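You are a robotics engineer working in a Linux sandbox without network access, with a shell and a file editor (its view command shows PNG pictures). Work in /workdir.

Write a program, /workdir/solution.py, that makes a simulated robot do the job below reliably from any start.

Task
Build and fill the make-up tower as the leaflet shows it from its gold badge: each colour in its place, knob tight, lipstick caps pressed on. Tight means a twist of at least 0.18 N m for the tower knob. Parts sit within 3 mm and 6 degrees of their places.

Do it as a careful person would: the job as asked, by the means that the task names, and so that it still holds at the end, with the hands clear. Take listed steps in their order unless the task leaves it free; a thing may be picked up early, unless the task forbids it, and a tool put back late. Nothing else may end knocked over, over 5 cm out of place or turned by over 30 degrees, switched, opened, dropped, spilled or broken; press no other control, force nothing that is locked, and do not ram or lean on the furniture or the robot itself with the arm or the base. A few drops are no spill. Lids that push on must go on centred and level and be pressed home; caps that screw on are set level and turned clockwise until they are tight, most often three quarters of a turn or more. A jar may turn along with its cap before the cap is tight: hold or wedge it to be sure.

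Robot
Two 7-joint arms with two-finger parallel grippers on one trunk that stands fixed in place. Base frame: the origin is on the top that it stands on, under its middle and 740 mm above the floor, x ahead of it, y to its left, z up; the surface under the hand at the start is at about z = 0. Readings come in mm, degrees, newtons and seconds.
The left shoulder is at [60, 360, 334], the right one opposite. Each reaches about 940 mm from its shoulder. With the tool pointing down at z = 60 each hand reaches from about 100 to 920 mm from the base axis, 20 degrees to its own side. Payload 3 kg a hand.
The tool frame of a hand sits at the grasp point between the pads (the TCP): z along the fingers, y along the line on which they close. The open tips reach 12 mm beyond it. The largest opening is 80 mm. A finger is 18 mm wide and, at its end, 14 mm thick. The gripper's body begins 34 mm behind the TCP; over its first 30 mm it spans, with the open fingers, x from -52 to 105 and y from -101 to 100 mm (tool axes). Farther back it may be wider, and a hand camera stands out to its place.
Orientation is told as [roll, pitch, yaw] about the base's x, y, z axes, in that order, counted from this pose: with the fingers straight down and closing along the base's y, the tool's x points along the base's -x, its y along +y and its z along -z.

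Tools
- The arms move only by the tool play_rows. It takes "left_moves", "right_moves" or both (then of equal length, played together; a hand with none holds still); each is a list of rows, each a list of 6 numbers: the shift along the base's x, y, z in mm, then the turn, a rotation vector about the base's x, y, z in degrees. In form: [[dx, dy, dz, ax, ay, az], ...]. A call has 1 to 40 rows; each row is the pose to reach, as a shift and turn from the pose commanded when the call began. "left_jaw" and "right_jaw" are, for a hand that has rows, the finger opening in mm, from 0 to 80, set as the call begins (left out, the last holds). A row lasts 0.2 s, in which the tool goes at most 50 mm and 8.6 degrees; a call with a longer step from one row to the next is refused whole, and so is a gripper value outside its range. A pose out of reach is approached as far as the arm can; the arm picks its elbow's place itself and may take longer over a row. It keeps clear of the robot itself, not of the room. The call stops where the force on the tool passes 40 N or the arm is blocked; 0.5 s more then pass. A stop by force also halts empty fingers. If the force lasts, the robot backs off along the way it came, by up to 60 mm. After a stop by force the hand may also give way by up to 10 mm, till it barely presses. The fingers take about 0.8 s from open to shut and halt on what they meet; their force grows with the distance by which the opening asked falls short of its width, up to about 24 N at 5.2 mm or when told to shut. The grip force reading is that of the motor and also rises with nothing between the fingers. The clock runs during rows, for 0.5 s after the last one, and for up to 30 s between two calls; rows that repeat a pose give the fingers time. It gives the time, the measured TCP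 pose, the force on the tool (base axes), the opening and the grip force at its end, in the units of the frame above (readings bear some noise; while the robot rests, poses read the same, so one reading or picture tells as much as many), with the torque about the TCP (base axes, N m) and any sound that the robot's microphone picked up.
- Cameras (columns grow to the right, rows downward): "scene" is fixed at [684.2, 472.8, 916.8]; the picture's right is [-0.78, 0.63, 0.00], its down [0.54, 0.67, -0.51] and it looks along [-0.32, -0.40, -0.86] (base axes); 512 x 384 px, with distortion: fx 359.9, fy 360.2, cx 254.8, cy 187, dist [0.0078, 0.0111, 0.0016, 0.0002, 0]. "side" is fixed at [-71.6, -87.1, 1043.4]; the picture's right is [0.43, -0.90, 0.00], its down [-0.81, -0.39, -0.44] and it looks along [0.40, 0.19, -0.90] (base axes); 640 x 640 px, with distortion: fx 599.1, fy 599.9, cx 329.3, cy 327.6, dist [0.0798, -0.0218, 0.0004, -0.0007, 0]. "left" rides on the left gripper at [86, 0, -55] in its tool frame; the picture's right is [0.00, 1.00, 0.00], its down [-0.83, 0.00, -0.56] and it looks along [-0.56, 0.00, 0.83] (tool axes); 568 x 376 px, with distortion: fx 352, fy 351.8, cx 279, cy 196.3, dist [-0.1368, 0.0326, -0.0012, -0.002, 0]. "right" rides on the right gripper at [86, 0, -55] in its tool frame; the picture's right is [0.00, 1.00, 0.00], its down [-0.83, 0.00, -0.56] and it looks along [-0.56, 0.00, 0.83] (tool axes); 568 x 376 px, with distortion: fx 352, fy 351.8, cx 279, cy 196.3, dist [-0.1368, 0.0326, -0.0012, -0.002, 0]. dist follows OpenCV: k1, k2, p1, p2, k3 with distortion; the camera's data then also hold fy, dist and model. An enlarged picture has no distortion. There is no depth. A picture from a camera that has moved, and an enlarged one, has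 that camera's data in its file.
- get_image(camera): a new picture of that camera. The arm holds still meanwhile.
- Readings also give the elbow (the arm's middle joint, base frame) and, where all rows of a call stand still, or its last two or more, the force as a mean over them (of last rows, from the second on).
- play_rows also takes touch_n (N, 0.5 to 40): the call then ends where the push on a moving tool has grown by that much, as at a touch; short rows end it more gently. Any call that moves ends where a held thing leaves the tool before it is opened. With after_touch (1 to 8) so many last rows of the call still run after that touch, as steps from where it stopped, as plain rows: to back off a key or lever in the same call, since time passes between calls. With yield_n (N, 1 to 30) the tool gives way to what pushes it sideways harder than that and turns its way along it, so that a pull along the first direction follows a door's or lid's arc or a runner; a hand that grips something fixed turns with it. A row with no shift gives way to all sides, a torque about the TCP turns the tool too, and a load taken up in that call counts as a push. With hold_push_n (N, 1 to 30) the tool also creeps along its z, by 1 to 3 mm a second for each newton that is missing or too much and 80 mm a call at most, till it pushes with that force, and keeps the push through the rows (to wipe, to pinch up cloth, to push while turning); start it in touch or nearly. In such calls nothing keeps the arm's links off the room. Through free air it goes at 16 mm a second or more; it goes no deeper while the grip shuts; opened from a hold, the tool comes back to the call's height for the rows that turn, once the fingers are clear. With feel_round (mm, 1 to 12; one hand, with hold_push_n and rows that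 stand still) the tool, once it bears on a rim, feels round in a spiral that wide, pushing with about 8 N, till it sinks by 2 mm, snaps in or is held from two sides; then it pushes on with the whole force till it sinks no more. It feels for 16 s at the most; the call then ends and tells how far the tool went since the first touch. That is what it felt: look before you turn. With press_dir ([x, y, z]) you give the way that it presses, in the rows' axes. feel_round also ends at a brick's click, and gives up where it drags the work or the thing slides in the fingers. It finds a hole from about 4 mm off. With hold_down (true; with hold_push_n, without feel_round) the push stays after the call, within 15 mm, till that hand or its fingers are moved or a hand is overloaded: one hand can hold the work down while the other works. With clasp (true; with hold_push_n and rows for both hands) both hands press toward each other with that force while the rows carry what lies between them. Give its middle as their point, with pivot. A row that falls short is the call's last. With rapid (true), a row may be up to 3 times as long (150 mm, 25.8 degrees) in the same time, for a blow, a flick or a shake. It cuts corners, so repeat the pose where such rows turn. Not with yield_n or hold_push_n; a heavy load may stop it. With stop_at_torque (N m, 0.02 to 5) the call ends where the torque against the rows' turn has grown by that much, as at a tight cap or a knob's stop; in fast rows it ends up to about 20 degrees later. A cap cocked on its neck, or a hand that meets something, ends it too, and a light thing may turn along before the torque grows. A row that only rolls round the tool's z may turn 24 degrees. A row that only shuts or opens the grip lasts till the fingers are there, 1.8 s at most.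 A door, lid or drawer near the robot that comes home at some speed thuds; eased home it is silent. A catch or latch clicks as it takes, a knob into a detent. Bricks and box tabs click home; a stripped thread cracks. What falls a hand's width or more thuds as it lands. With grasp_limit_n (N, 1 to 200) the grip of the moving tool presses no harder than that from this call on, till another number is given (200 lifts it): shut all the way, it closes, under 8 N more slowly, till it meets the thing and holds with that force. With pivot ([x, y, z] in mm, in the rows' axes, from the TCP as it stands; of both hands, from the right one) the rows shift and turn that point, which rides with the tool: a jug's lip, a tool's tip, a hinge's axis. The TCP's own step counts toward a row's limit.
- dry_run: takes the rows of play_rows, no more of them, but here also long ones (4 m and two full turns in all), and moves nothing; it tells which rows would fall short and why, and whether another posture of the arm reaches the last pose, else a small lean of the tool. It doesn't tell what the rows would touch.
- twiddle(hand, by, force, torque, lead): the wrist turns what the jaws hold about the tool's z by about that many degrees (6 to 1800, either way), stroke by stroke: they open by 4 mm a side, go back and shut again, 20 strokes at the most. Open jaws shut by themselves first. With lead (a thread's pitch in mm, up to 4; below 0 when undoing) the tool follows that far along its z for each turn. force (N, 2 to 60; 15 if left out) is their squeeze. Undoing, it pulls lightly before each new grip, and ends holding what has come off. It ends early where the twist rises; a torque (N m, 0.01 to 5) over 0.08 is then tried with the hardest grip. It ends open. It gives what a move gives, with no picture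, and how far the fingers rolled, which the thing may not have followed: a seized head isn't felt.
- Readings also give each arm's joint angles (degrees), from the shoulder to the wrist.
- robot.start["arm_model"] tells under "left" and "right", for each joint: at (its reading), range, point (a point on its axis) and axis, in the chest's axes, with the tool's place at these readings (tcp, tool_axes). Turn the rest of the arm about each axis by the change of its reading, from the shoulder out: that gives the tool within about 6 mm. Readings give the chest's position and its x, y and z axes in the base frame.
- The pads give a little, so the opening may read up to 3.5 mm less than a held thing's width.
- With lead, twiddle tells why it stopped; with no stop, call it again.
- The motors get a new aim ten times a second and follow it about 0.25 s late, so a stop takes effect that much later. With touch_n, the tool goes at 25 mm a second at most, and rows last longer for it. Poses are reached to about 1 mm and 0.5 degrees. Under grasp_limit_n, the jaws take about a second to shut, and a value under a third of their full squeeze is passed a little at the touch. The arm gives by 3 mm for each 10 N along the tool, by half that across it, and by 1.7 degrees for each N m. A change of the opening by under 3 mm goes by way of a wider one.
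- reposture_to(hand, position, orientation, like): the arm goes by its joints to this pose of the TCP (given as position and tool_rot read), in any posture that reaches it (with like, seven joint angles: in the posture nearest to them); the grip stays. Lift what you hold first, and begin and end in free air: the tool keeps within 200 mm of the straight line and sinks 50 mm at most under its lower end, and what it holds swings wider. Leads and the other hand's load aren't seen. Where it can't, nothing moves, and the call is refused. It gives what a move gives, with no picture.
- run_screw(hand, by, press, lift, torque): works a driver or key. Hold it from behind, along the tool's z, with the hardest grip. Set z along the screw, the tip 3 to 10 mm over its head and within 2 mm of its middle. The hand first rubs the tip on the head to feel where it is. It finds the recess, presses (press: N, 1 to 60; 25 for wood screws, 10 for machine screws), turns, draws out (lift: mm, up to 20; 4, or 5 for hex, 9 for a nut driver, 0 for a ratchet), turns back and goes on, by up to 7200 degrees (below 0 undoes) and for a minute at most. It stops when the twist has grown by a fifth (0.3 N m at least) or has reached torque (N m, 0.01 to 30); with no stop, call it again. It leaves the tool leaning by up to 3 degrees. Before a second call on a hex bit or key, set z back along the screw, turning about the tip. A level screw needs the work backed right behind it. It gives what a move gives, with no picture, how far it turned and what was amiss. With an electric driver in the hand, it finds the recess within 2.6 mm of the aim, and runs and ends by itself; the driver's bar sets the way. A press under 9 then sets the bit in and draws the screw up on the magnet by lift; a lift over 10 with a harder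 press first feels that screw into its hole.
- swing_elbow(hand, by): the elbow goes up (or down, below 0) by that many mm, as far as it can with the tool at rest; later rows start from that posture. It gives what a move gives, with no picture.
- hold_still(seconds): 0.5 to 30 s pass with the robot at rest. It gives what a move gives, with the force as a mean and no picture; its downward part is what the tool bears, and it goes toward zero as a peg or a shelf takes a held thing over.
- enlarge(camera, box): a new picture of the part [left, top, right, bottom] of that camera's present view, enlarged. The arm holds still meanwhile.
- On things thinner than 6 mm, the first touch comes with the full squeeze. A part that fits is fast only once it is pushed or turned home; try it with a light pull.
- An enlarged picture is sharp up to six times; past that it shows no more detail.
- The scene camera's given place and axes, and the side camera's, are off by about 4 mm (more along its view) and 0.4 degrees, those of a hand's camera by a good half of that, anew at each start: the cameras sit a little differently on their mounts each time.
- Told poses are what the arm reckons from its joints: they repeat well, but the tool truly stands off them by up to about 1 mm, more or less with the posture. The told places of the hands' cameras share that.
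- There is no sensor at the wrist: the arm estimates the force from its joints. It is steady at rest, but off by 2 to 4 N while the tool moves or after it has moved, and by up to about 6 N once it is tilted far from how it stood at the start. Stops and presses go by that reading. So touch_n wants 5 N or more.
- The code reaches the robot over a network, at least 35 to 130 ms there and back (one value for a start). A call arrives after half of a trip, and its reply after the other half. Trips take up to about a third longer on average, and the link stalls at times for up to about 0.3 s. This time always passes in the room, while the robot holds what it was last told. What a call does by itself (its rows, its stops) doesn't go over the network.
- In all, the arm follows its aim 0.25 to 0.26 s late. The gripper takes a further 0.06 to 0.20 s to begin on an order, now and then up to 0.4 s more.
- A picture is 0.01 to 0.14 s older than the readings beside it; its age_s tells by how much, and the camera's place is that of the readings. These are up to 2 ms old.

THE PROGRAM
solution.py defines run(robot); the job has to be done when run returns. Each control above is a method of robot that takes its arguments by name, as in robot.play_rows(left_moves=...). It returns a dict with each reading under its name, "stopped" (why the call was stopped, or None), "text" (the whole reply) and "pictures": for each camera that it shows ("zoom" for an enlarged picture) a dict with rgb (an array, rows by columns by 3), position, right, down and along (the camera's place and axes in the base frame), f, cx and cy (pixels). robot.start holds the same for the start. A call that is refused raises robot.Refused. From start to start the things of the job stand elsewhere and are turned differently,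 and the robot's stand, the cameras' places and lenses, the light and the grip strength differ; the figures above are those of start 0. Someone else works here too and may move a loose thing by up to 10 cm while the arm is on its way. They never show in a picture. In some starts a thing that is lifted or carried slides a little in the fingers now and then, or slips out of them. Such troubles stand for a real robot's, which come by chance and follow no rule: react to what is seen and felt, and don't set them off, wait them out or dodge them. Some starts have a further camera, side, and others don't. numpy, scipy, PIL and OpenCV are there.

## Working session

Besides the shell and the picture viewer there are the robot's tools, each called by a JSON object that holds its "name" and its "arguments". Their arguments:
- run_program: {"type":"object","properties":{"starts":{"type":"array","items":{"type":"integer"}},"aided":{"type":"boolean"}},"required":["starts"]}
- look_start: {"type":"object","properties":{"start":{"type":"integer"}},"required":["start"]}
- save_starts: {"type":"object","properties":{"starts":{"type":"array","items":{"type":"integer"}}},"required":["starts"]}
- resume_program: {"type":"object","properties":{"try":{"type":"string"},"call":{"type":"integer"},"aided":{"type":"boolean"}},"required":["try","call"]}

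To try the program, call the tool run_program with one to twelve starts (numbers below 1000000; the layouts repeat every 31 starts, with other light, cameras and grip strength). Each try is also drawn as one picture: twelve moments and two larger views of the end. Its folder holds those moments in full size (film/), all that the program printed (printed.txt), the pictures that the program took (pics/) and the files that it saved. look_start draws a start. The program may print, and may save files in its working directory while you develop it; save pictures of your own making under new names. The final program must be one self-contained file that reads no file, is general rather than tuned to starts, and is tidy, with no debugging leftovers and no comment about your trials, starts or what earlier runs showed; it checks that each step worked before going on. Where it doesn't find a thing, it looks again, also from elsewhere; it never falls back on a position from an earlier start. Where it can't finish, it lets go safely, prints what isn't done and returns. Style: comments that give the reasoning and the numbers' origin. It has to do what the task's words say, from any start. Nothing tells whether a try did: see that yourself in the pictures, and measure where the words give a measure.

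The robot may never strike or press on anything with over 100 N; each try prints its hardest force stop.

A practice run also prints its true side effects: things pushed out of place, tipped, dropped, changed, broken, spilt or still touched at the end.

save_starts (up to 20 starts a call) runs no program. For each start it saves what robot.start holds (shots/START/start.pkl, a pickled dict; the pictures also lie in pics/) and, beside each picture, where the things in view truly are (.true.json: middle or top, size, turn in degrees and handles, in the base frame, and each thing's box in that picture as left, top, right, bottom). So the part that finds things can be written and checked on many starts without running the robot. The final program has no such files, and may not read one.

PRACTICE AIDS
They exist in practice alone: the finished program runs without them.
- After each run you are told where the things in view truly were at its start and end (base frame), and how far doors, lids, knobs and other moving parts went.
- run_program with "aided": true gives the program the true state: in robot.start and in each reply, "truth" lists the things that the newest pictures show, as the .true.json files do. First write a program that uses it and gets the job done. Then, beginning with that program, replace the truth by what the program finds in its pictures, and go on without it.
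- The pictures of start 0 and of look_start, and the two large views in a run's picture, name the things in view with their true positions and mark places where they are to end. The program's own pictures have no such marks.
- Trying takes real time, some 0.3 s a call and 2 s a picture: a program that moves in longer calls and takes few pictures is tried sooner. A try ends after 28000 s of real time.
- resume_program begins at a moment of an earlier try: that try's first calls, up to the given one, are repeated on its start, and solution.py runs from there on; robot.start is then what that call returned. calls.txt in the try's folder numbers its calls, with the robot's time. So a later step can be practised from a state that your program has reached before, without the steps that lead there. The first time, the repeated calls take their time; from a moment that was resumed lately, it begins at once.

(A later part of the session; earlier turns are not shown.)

View /workdir/runs/034_start96/film.png

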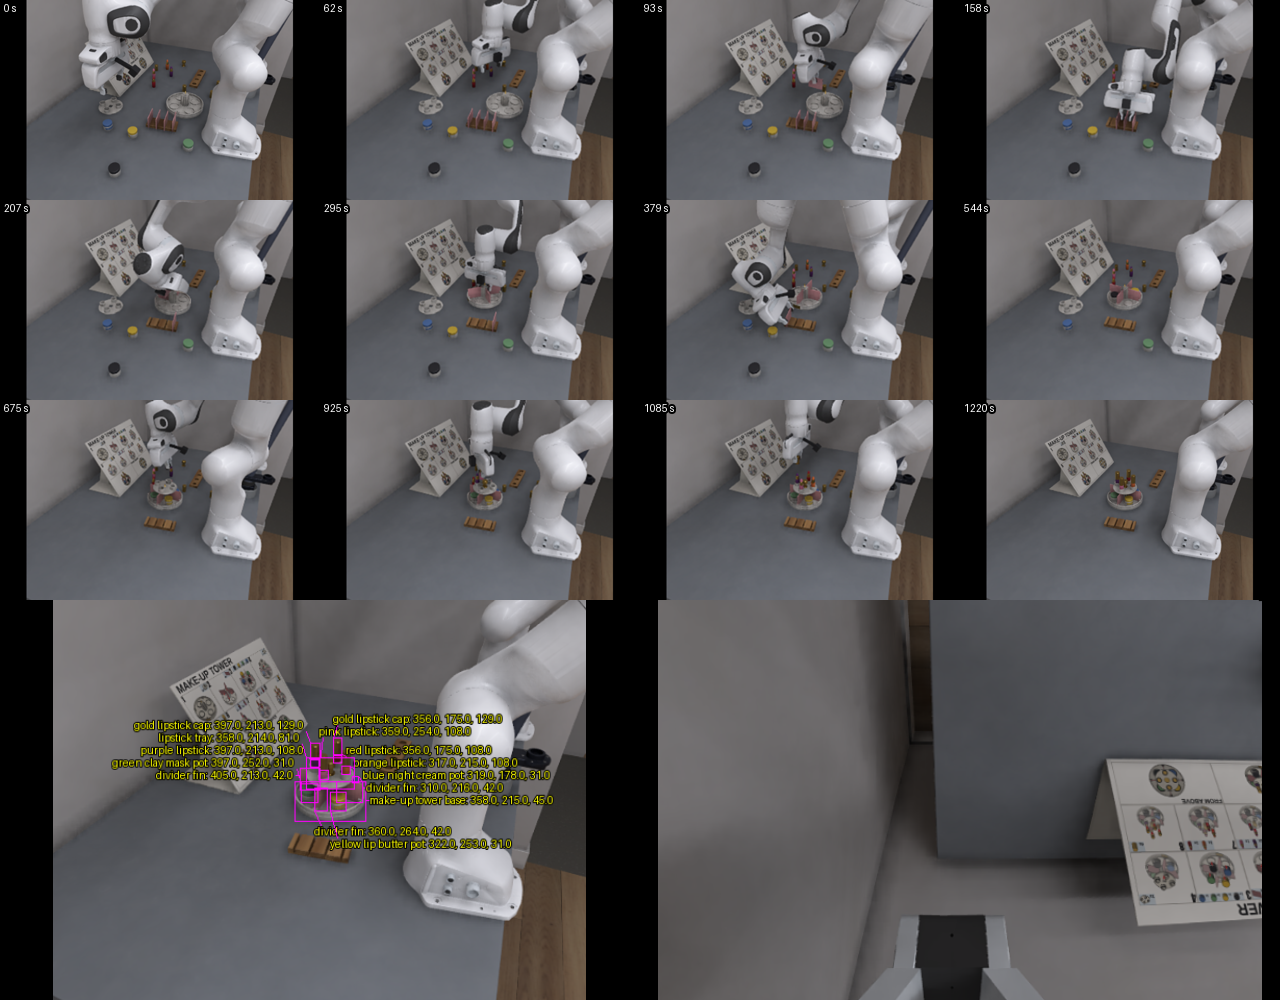

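```bash
cd /workdir; sed -n 1,420p solution.py
```

```text
"""Builds and fills the make-up tower with two arms and their hand cameras.

The hand cameras survey the table. Each thing is a few boxes and cylinders, and is found by matching their edges
and colours to the pictures. The gold badge tells which way the tower faces. For each step of the leaflet the
program chooses a hand and a grip that are free at both ends, looks twice on each way down, lowers the part till
it touches, and checks by sight or by pressing that it is home. Whatever has been moved, or has slipped out of
the fingers, is looked for again and fetched from where it is.
"""
import itertools
from collections import namedtuple
from contextlib import suppress
from copy import copy

import cv2
import numpy as np
from scipy.spatial.transform import Rotation

HANDS = ("left", "right")


class Trouble(Exception):
    """A step did not work out; whoever catches it tries again or gives up."""


class OutOfReach(Trouble):
    """A way was turned down before the arm moved."""


class Lost(Trouble):
    """A thing has to be looked for again."""

    def __init__(self, thing, why="isn't where it was"):
        super().__init__(f"the {NAMES.get(thing.kind, thing.kind)} {why}")
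        self.thing = thing


# ---------------------------------------------------------------- poses and solids
# Poses are 4 x 4 matrices. Lengths are in mm, angles in degrees.

def shift(x=0.0, y=0.0, z=0.0):
    pose = np.eye(4)
    pose[:3, 3] = x, y, z
    return pose


def turn(x=0.0, y=0.0, z=0.0):
    """The turn by this rotation vector."""
    pose = np.eye(4)
    pose[:3, :3] = Rotation.from_rotvec([x, y, z], degrees=True).as_matrix()
    return pose


def inverse(pose):
    return np.linalg.inv(pose)


def carried(pose, points):
    """The points, given in the pose's frame, in the outer frame."""
    return np.asarray(points, float) @ pose[:3, :3].T + pose[:3, 3]


def difference(start, goal):
    """Shift and rotation vector from start to goal, in the outer axes."""
    spin = Rotation.from_matrix(goal[:3, :3] @ start[:3, :3].T)
    return np.r_[goal[:3, 3] - start[:3, 3], spin.as_rotvec(degrees=True)]


def nudged(pose, change):
    """The counterpart of difference: the pose after that shift and turn."""
    moved = turn(*change[3:]) @ pose
    moved[:3, 3] = pose[:3, 3] + change[:3]
    return moved


def heading(pose):
    return np.degrees(np.arctan2(pose[1, 0], pose[0, 0]))


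def slant(pose):
    """The angle between the pose's z and the vertical."""
    return np.degrees(np.arccos(np.clip(pose[2, 2], -1, 1)))


def upright(pose):
    return shift(*pose[:3, 3]) @ turn(z=heading(pose))


def apart(a, b):
    """The level distance between two poses."""
    return np.linalg.norm(a[:2, 3] - b[:2, 3])


def lies(pose):
    return 45 < slant(pose) < 135


def alike(a, b):
    return apart(a, b) < 8 and abs(slant(a) - slant(b)) < 45


def unit(vectors):
    return vectors / (np.linalg.norm(vectors, axis=-1, keepdims=True) + 1e-12)


# A box, or a cylinder along its z. A cylinder may have a bore and a rounded upper edge.
Solid = namedtuple("Solid", "pose half paint round bore fillet", defaults=(False, 0.0, 0.0))


def cylinder(radius, low, high, paint=None, x=0.0, y=0.0, bore=0.0, fillet=0.0):
    half = np.array([radius, radius, (high - low) / 2])
    return Solid(shift(x, y, (low + high) / 2), half, paint, True, bore, fillet)


def box(xs, ys, zs, paint=None):
    spans = np.array([xs, ys, zs], float)
    return Solid(shift(*spans.mean(1)), np.abs(spans[:, 1] - spans[:, 0]) / 2, paint)


def placed(pose, solids):
    return [solid._replace(pose=pose @ solid.pose) for solid in solids]


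def top(solid):
    return solid.pose[2, 3] + np.abs(solid.pose[2, :3]) @ solid.half


def fourfold(solids):
    return [solid for k in range(4) for solid in placed(turn(z=90 * k), solids)]


def distance(points, solid):
    """From each point to the solid's surface, below zero inside it."""
    local = (points - solid.pose[:3, 3]) @ solid.pose[:3, :3]
    if solid.round:
        radius = np.hypot(local[..., 0], local[..., 1])
        wall = np.maximum(radius - solid.half[0], solid.bore - radius if solid.bore else -np.inf)
        out = np.stack([wall, np.abs(local[..., 2]) - solid.half[2]], -1)
    else:
        out = np.abs(local) - solid.half
    return np.linalg.norm(np.maximum(out, 0), axis=-1) + np.minimum(out.max(-1), 0)


def clearance(centres, radii, solids, enough=40.0):
    """The least gap between balls (the last but one axis) and solids, up to `enough`."""
    gap = np.full(centres.shape[:-2], enough)
    each = centres.reshape(-1, *centres.shape[-2:])
    low, high = each.min(0) - radii[:, None] - enough, each.max(0) + radii[:, None] + enough
    for solid in solids:
        extent = np.abs(solid.pose[:3, :3]) @ solid.half
        middle = solid.pose[:3, 3]
        near = ((middle + extent > low) & (middle - extent < high)).all(1)
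        if near.any():
            gap = np.minimum(gap, (distance(centres[..., near, :], solid) - radii[near]).min(-1))
    return gap


def round_span(start, rays, radius):
    """Where rays enter and leave an endless cylinder about the z axis."""
    square = rays[:, 0] ** 2 + rays[:, 1] ** 2 + 1e-12
    middle = -(rays[:, :2] @ start[:2]) / square
    half = middle ** 2 - (start[:2] @ start[:2] - radius ** 2) / square
    half = np.where(half > 0, np.sqrt(np.abs(half)), -np.inf)
    return middle - half, middle + half


def cast(origin, rays, solids):
    """For each ray, the number of the first solid that it meets (or -1) and the normal there."""
    depth, which = np.full(len(rays), np.inf), np.full(len(rays), -1)
    normals = np.tile([0.0, 0.0, 1.0], (len(rays), 1))
    for number, solid in enumerate(solids):
        towards = solid.pose[:3, 3] - origin
        along = rays @ towards
        near = np.flatnonzero(towards @ towards - along * np.abs(along) < solid.half @ solid.half)
        if not len(near):
            continue
        start, local = -towards @ solid.pose[:3, :3], rays[near] @ solid.pose[:3, :3] + 1e-12
        enter = (-np.sign(local) * solid.half - start) / local
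        leave = (np.sign(local) * solid.half - start) / local
        if solid.round:
            enter[:, 1] = -np.inf
            enter[:, 0], leave[:, 0] = round_span(start, local, solid.half[0])
        face, first, last = enter.argmax(1), enter.max(1), leave.min(1)
        normal = -np.eye(3)[face] * np.sign(local)
        if solid.round:
            inside = np.zeros(len(near), bool)
            if solid.bore:
                opens, closes = round_span(start, local, solid.bore)
                inside = (opens < first) & (first < closes)
                first = np.where(inside, closes, first)
            outward = unit((start + np.clip(first, 0, 1e4)[:, None] * local) * [1, 1, 0])
            normal = np.where(inside[:, None], -outward, np.where(face[:, None] == 0, outward, normal))
        hit = (0 < first) & (first < last) & (first < depth[near])
        depth[near[hit]], which[near[hit]] = first[hit], number
        normals[near[hit]] = normal[hit] @ solid.pose[:3, :3].T
    return which, normals, depth


# ---------------------------------------------------------------- the things
# Sizes are measured in close pictures. Each thing's frame lies at the middle of its foot.

POTS = ("black", "yellow", "green", "blue")
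LIPSTICKS = ("purple", "pink", "orange", "red")
NAMES = {**{colour: colour + " pot" for colour in POTS}, **{colour: colour + " lipstick" for colour in LIPSTICKS}}
FLOOR, DECK = 14.0, 70.0  # the heights on which the fins and pots, and the tray, come to rest
RING, SOCKET, FIN_MIDDLE = 53.2, 40.1, 48.0  # distances from the tower's axis

JAR = [cylinder(15, 0, 3), cylinder(18.8, 3, 23, "white")]  # a pot without its lid; the foot is rounded
SHAPES = {
    "base": [cylinder(83, 0, FLOOR, "white"), cylinder(87, 1.4, 24.2, "white", bore=83),
             box((-13, 13), (-13, 13), (FLOOR, DECK), "white"), box((-8, 8), (-8, 8), (DECK, 74.6), "white"),
             cylinder(3, 74.6, 90, "gold"),
             *fourfold([cylinder(23, FLOOR, 19, "white", RING / 2 ** 0.5, RING / 2 ** 0.5, bore=20.3),
                        *[box((13, 19), (1.75 * side, 4.75 * side), (FLOOR, 66), "white") for side in (-1, 1)],
                        *[box((76, 83), (1.75 * side, 4.75 * side), (FLOOR, 26), "white") for side in (-1, 1)]])],
    "fin": [box((-34, 34), (-1.5, 1.5), (0, 55), "fin")],
    "tray": [cylinder(57.1, 0.8, 5.6, "white", bore=11.9),
             *fourfold([box((8.35, 12), (-12, 12), (0.8, 5.6), "white"),
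                        cylinder(13.9, 5.6, 22, "white", SOCKET, bore=11.3)])],
    "knob": [cylinder(12.5, 0, 3.5, "gold"), cylinder(8, 3.5, 18, "gold"), cylinder(13, 18, 36, "gold", fillet=2.5)],
    "cap": [cylinder(10.3, 0, 37, "gold", fillet=0.5)],
    **{colour: [*JAR, cylinder(19.6, 23, 33, colour, fillet=1.5)] for colour in POTS},
    **{colour: [cylinder(10, 0, 34, colour), cylinder(7.5, 34, 52, "gold"), cylinder(6, 52, 62, colour, fillet=4)]
       for colour in LIPSTICKS},
    "black": [*JAR, cylinder(19.6, 23, 32.9, "black", fillet=1.5), cylinder(19.6, 32.9, 33, "shine", fillet=1.5)],
    "leaflet": placed(turn(y=-60), [box((0, 300), (-215, 215), (-6, 6))]),
    "fin rack": [box((-25, 25), (-65, 65), (0, 4), "pad"),  # the grooves' floor is in deep shade
                 *[box((-25, 25), (max(y - 14.5, -65), min(y + 14.5, 65)), (4, 16), "dark wood")
                   for y in range(-68, 69, 34)]],
    "wooden rack": [box((-95, 95), (-22, 22), (0, 15), "wood")],
}

# The leaflet's steps in their order. Angles count anticlockwise from the badge, as seen from above.
Seat = namedtuple("Seat", "kind anchor offset")
THREAD = 5.0  # so far over the tray the knob rests on its stud before it is turned
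STEPS = [*[Seat("fin", "base", turn(z=angle) @ shift(FIN_MIDDLE, 0, FLOOR)) for angle in (0, 90, 180, 270)],
         *[Seat(colour, "base", turn(z=angle) @ shift(RING, 0, FLOOR))
           for colour, angle in zip(POTS, (45, 225, 135, 315))],
         Seat("tray", "base", shift(z=DECK)), Seat("knob", "tray", shift(z=6 + THREAD)),
         *[Seat(colour, "tray", turn(z=angle) @ shift(SOCKET, 0, 6))
           for colour, angle in zip(LIPSTICKS, (90, 180, 270, 0))],
         *[Seat("cap", "tray", turn(z=angle) @ shift(SOCKET, 0, 6 + 34)) for angle in (90, 180, 270, 0)]]


def height_of(kind):
    return max(map(top, SHAPES[kind]))


def on_its_side(radius, length):
    return [turn(z=yaw) @ shift(z=radius) @ turn(x=90) @ shift(z=-length / 2) for yaw in range(0, 360, 8)]


def on_its_head(length):
    return [shift(z=length) @ turn(x=180)]


# The further ways in which a thing may rest after a fall. A cap on its head has its upright outline.
FALLEN = {"fin": [on_its_side(1.5, 55)], "cap": [on_its_side(10.3, 37)],
          "knob": [on_its_side(12.8, 36), on_its_head(36)],
          **{colour: [on_its_side(19.2, 33), on_its_head(33)] for colour in POTS},
          **{colour: [on_its_side(10, 62)] for colour in LIPSTICKS}}

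# ---------------------------------------------------------------- the arms

DOWN = np.diag([-1.0, 1.0, -1.0, 1.0])  # the tool's axes at roll, pitch and yaw zero
CAMERA = shift(86, 0, -55) @ turn(y=-34.18) @ turn(z=90)  # the hand camera in the tool frame, as told
PAD = 3.5  # the pads run from 5 behind the TCP to 12 beyond it; this is their middle

# The post between the arms with its foot and bracket, measured in pictures.
POST = [cylinder(50, 0, 50), cylinder(44, 50, 88), box((-125, 72), (-26, 26), (88, 104)),
        cylinder(27, 104, 118, None, -98), cylinder(16, 104, 1200)]


def tool_pose(position, yaw, lean=0.0):
    """Fingers down; a lean above zero lifts the camera's side of the hand."""
    return shift(*position) @ turn(z=yaw) @ turn(y=lean) @ DOWN


def beads(start, end, count, radius):
    return np.c_[np.linspace(start, end, count), np.full(count, radius)]


def hand_balls(opening):
    """Balls (x, y, z, radius) in the tool frame that fill the gripper.

    A finger is 14 thick at its pad and flares to 26 at 21 behind the TCP.
    """
    balls = [beads((x, -89, -46), (x, 89, -46), 15, 12) for x in (-8, 8)]
    balls += [beads((0, -72, -72), (0, 72, -72), 7, 30), beads((0, -72, -122), (0, 72, -122), 2, 22),
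              beads((-39, 0, -57), (-39, 0, -76), 2, 16), beads((88, 0, -64), (88, 0, -64), 1, 22),
              beads((40, 0, -86), (60, 0, -78), 2, 10), beads((0, 0, -128), (0, 0, -215), 3, 47)]
    for side, x in itertools.product((-1, 1), (-7, 0, 7)):
        tip, knuckle = side * (opening / 2 + 12), side * (opening / 2 + 24)
        balls += [beads((x, tip, 10), (1.1 * x, knuckle, -21), 6, 2),
                  beads((x, side * (opening / 2 + 2), 10), (1.1 * x, knuckle, -30), 2, 2)]
    return np.vstack(balls)


UPPER_ARM, FOREARM, HAND = 3, 11, 20  # the numbers of their first balls


class Arm:
    """The kinematics and bulk of one arm, from the model that the robot tells."""

    def __init__(self, model, chest):
        self.at = np.array(model["at"], float)
        self.low, self.high = np.array(model["range"], float).T
        self.points = carried(chest, model["point"])
        self.axes = unit(np.array(model["axis"]) @ chest[:3, :3].T)
        self.tool_at = shift(*carried(chest, model["tcp"]))
        axes = chest[:3, :3] @ np.array(model["tool_axes"]).T
        self.tool_at[:3, :3] = Rotation.from_matrix(axes).as_matrix()
        self.shoulder = shoulder = self.points[0]
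        upper, elbow, wrist = self.points[2:5]
        forearm = wrist + self.axes[4] * ((elbow - wrist) @ self.axes[4])
        # The links are tubes of some 115 across; the joints' housings stand out along their axes.
        links = {1: [beads(shoulder - 72 * self.axes[1], shoulder + 72 * self.axes[1], 3, 58)],
                 2: [beads(shoulder, upper, 6, 60)[1:]],
                 3: [beads(elbow - 55 * self.axes[3], elbow + 55 * self.axes[3], 3, 58)],
                 4: [beads(forearm, wrist, 7, 56)[:-1]],
                 5: [beads(wrist - 75 * self.axes[5], wrist + 10 * self.axes[5], 3, 52)]}
        self.link_of = np.concatenate([[k] * len(b) for k, rows in links.items() for b in rows])
        self.link_balls = np.vstack([b for rows in links.values() for b in rows])
        x, y = shoulder[:2]
        self.foot = [cylinder(74, 0, 25, None, x, y), cylinder(64, 25, 140, None, x, y),
                     cylinder(57, 140, 390, None, x, y),
                     box((x - 155, x), (y - 95, y + 95), (0, 25)), box((x - 130, x), (y - 65, y + 65), (25, 110))]

    def links(self, joints):
        """For rows of joint angles, how each link has moved from the model's posture."""
        angles = np.radians(joints - self.at)
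        step = np.tile(np.eye(4), (len(joints), 1, 1))
        moves = [step.copy()]
        for axis, point, angle in zip(self.axes, self.points, angles.T):
            step[:, :3, :3] = Rotation.from_rotvec(angle[:, None] * axis).as_matrix()
            step[:, :3, 3] = point - step[:, :3, :3] @ point
            moves.append(moves[-1] @ step)
        return np.stack(moves, 1)

    def tool(self, joints):
        return self.links(joints)[:, 7] @ self.tool_at

    def balls(self, joints, in_hand):
        """Centres and radii of the links' balls, followed by those given in the tool frame."""
        links = self.links(joints)
        moves = links[:, self.link_of]
        on_arm = np.einsum("nbij,bj->nbi", moves[..., :3, :3], self.link_balls[:, :3]) + moves[..., :3, 3]
        tool = links[:, 7] @ self.tool_at
        on_tool = in_hand[:, :3] @ tool[:, :3, :3].transpose(0, 2, 1) + tool[:, None, :3, 3]
        return np.concatenate([on_arm, on_tool], 1), np.r_[self.link_balls[:, 3], in_hand[:, 3]]

    def slack(self, joints):
        """How far the joints are from their nearest end."""
        return np.minimum(joints - self.low, self.high - joints).min(-1)

    def solve(self, poses, joints, rounds=40, wrap=True):
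        """Joint angles for the poses by damped least squares from these, and which are reached."""
        joints = np.array(joints, float)
        low, high = self.low + 1.5, self.high - 1.5
        middle = (low[6] + high[6]) / 2
        low[6], high[6] = -np.inf, np.inf  # the last joint is wrapped into its range afterwards
        for k in range(rounds + 1):
            links = self.links(joints)
            tool = links[:, 7] @ self.tool_at
            spin = Rotation.from_matrix(poses[:, :3, :3] @ tool[:, :3, :3].transpose(0, 2, 1))
            error = np.c_[(poses[:, :3, 3] - tool[:, :3, 3]) / 300, spin.as_rotvec()]
            if k == rounds:
                break
            axes = np.einsum("nkij,kj->nki", links[:, :7, :3, :3], self.axes)
            points = np.einsum("nkij,kj->nki", links[:, :7, :3, :3], self.points) + links[:, :7, :3, 3]
            slopes = np.concatenate([np.cross(axes, tool[:, None, :3, 3] - points) / 300, axes], 2)
            # The spare freedom keeps the elbow up and eases joints out of the last 15 degrees of their range.
            wish = np.radians(np.maximum(low + 15 - joints, 0) - np.maximum(joints - high + 15, 0))
            wish[:, 2] -= np.radians(joints[:, 2]) / 2
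            wish *= 0.3 * (k < rounds - 4)
            # A joint that is pressed against its end leaves the work to the others.
            pull = np.einsum("nki,ni->nk", slopes, error)
            slopes[((joints <= low) & (pull < 0)) | ((joints >= high) & (pull > 0))] = 0
            rest = error - np.einsum("nki,nk->ni", slopes, wish)
            square = slopes.transpose(0, 2, 1) @ slopes + 1e-3 * np.eye(6)
            step = wish + (slopes @ np.linalg.solve(square, rest[..., None]))[..., 0]
            step *= np.minimum(1, 0.4 / (np.abs(step).max(1, keepdims=True) + 1e-9))
            joints = np.clip(joints + np.degrees(step), low, high)
        if wrap:
            joints[:, 6] = (joints[:, 6] - middle + 180) % 360 - 180 + middle
        return joints, (np.linalg.norm(error, axis=1) < 1 / 300) & (self.slack(joints) > 1)

    def seeds(self, poses):
        """Starting angles: elbow up, and swung round to face each pose."""
        towards = poses[:, :3, 3] - 150 * poses[:, :3, 2] - self.shoulder
        joints = np.tile([0.0, 10, 0, 130, 0, 50, 0], (len(poses), 1))
        joints[:, 0] += np.degrees(np.arctan2(towards[:, 1], towards[:, 0])) * self.axes[0, 2]
        # The last joint starts so that the hand is already turned the right way round.
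        reached = self.tool(joints)
        spin = Rotation.from_matrix(reached[:, :3, :3].transpose(0, 2, 1) @ poses[:, :3, :3]).as_quat()
        joints[:, 6] += np.degrees(2 * np.arctan2(spin[:, 2], spin[:, 3])) * (self.axes[6] @ self.tool_at[:3, 2])
        return joints

    def posture(self, pose):
        return self.solve(pose[None], self.seeds(pose[None]))[0][0]

    def track(self, joints, poses):
        """The postures that the robot takes along the poses. It turns its joints as little as it can."""
        postures = [joints]
        for pose in poses:
            postures.append(self.solve(pose[None], postures[-1][None], 2, False)[0][0])
        return np.array(postures[1:])


# ---------------------------------------------------------------- pictures

# Red, green and blue of faces that look up, in parts of the table's grey, as measured in pictures.
PAINTS = {"table": (0.85, 0.85, 0.85), "white": (1.6, 1.53, 1.43), "shine": (0.6, 0.6, 0.6), "pad": (0.25, 0.25, 0.25),
          "gold": (1.2, 0.93, 0.42), "fin": (1.6, 1.0, 0.94), "wood": (1.3, 0.9, 0.6), "dark wood": (0.8, 0.55, 0.4),
          "black": (0.5, 0.5, 0.5), "yellow": (1.87, 1.57, 0.6), "green": (1.13, 1.43, 1.08),
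          "blue": (0.92, 1.13, 1.47), "purple": (0.8, 0.46, 0.8), "pink": (1.5, 0.9, 1.04),
          "orange": (1.55, 0.87, 0.52), "red": (1.3, 0.45, 0.46), None: (np.nan,) * 3}


def tint(colours):
    """Hue and strength of colours, whatever their brightness, as complex numbers."""
```

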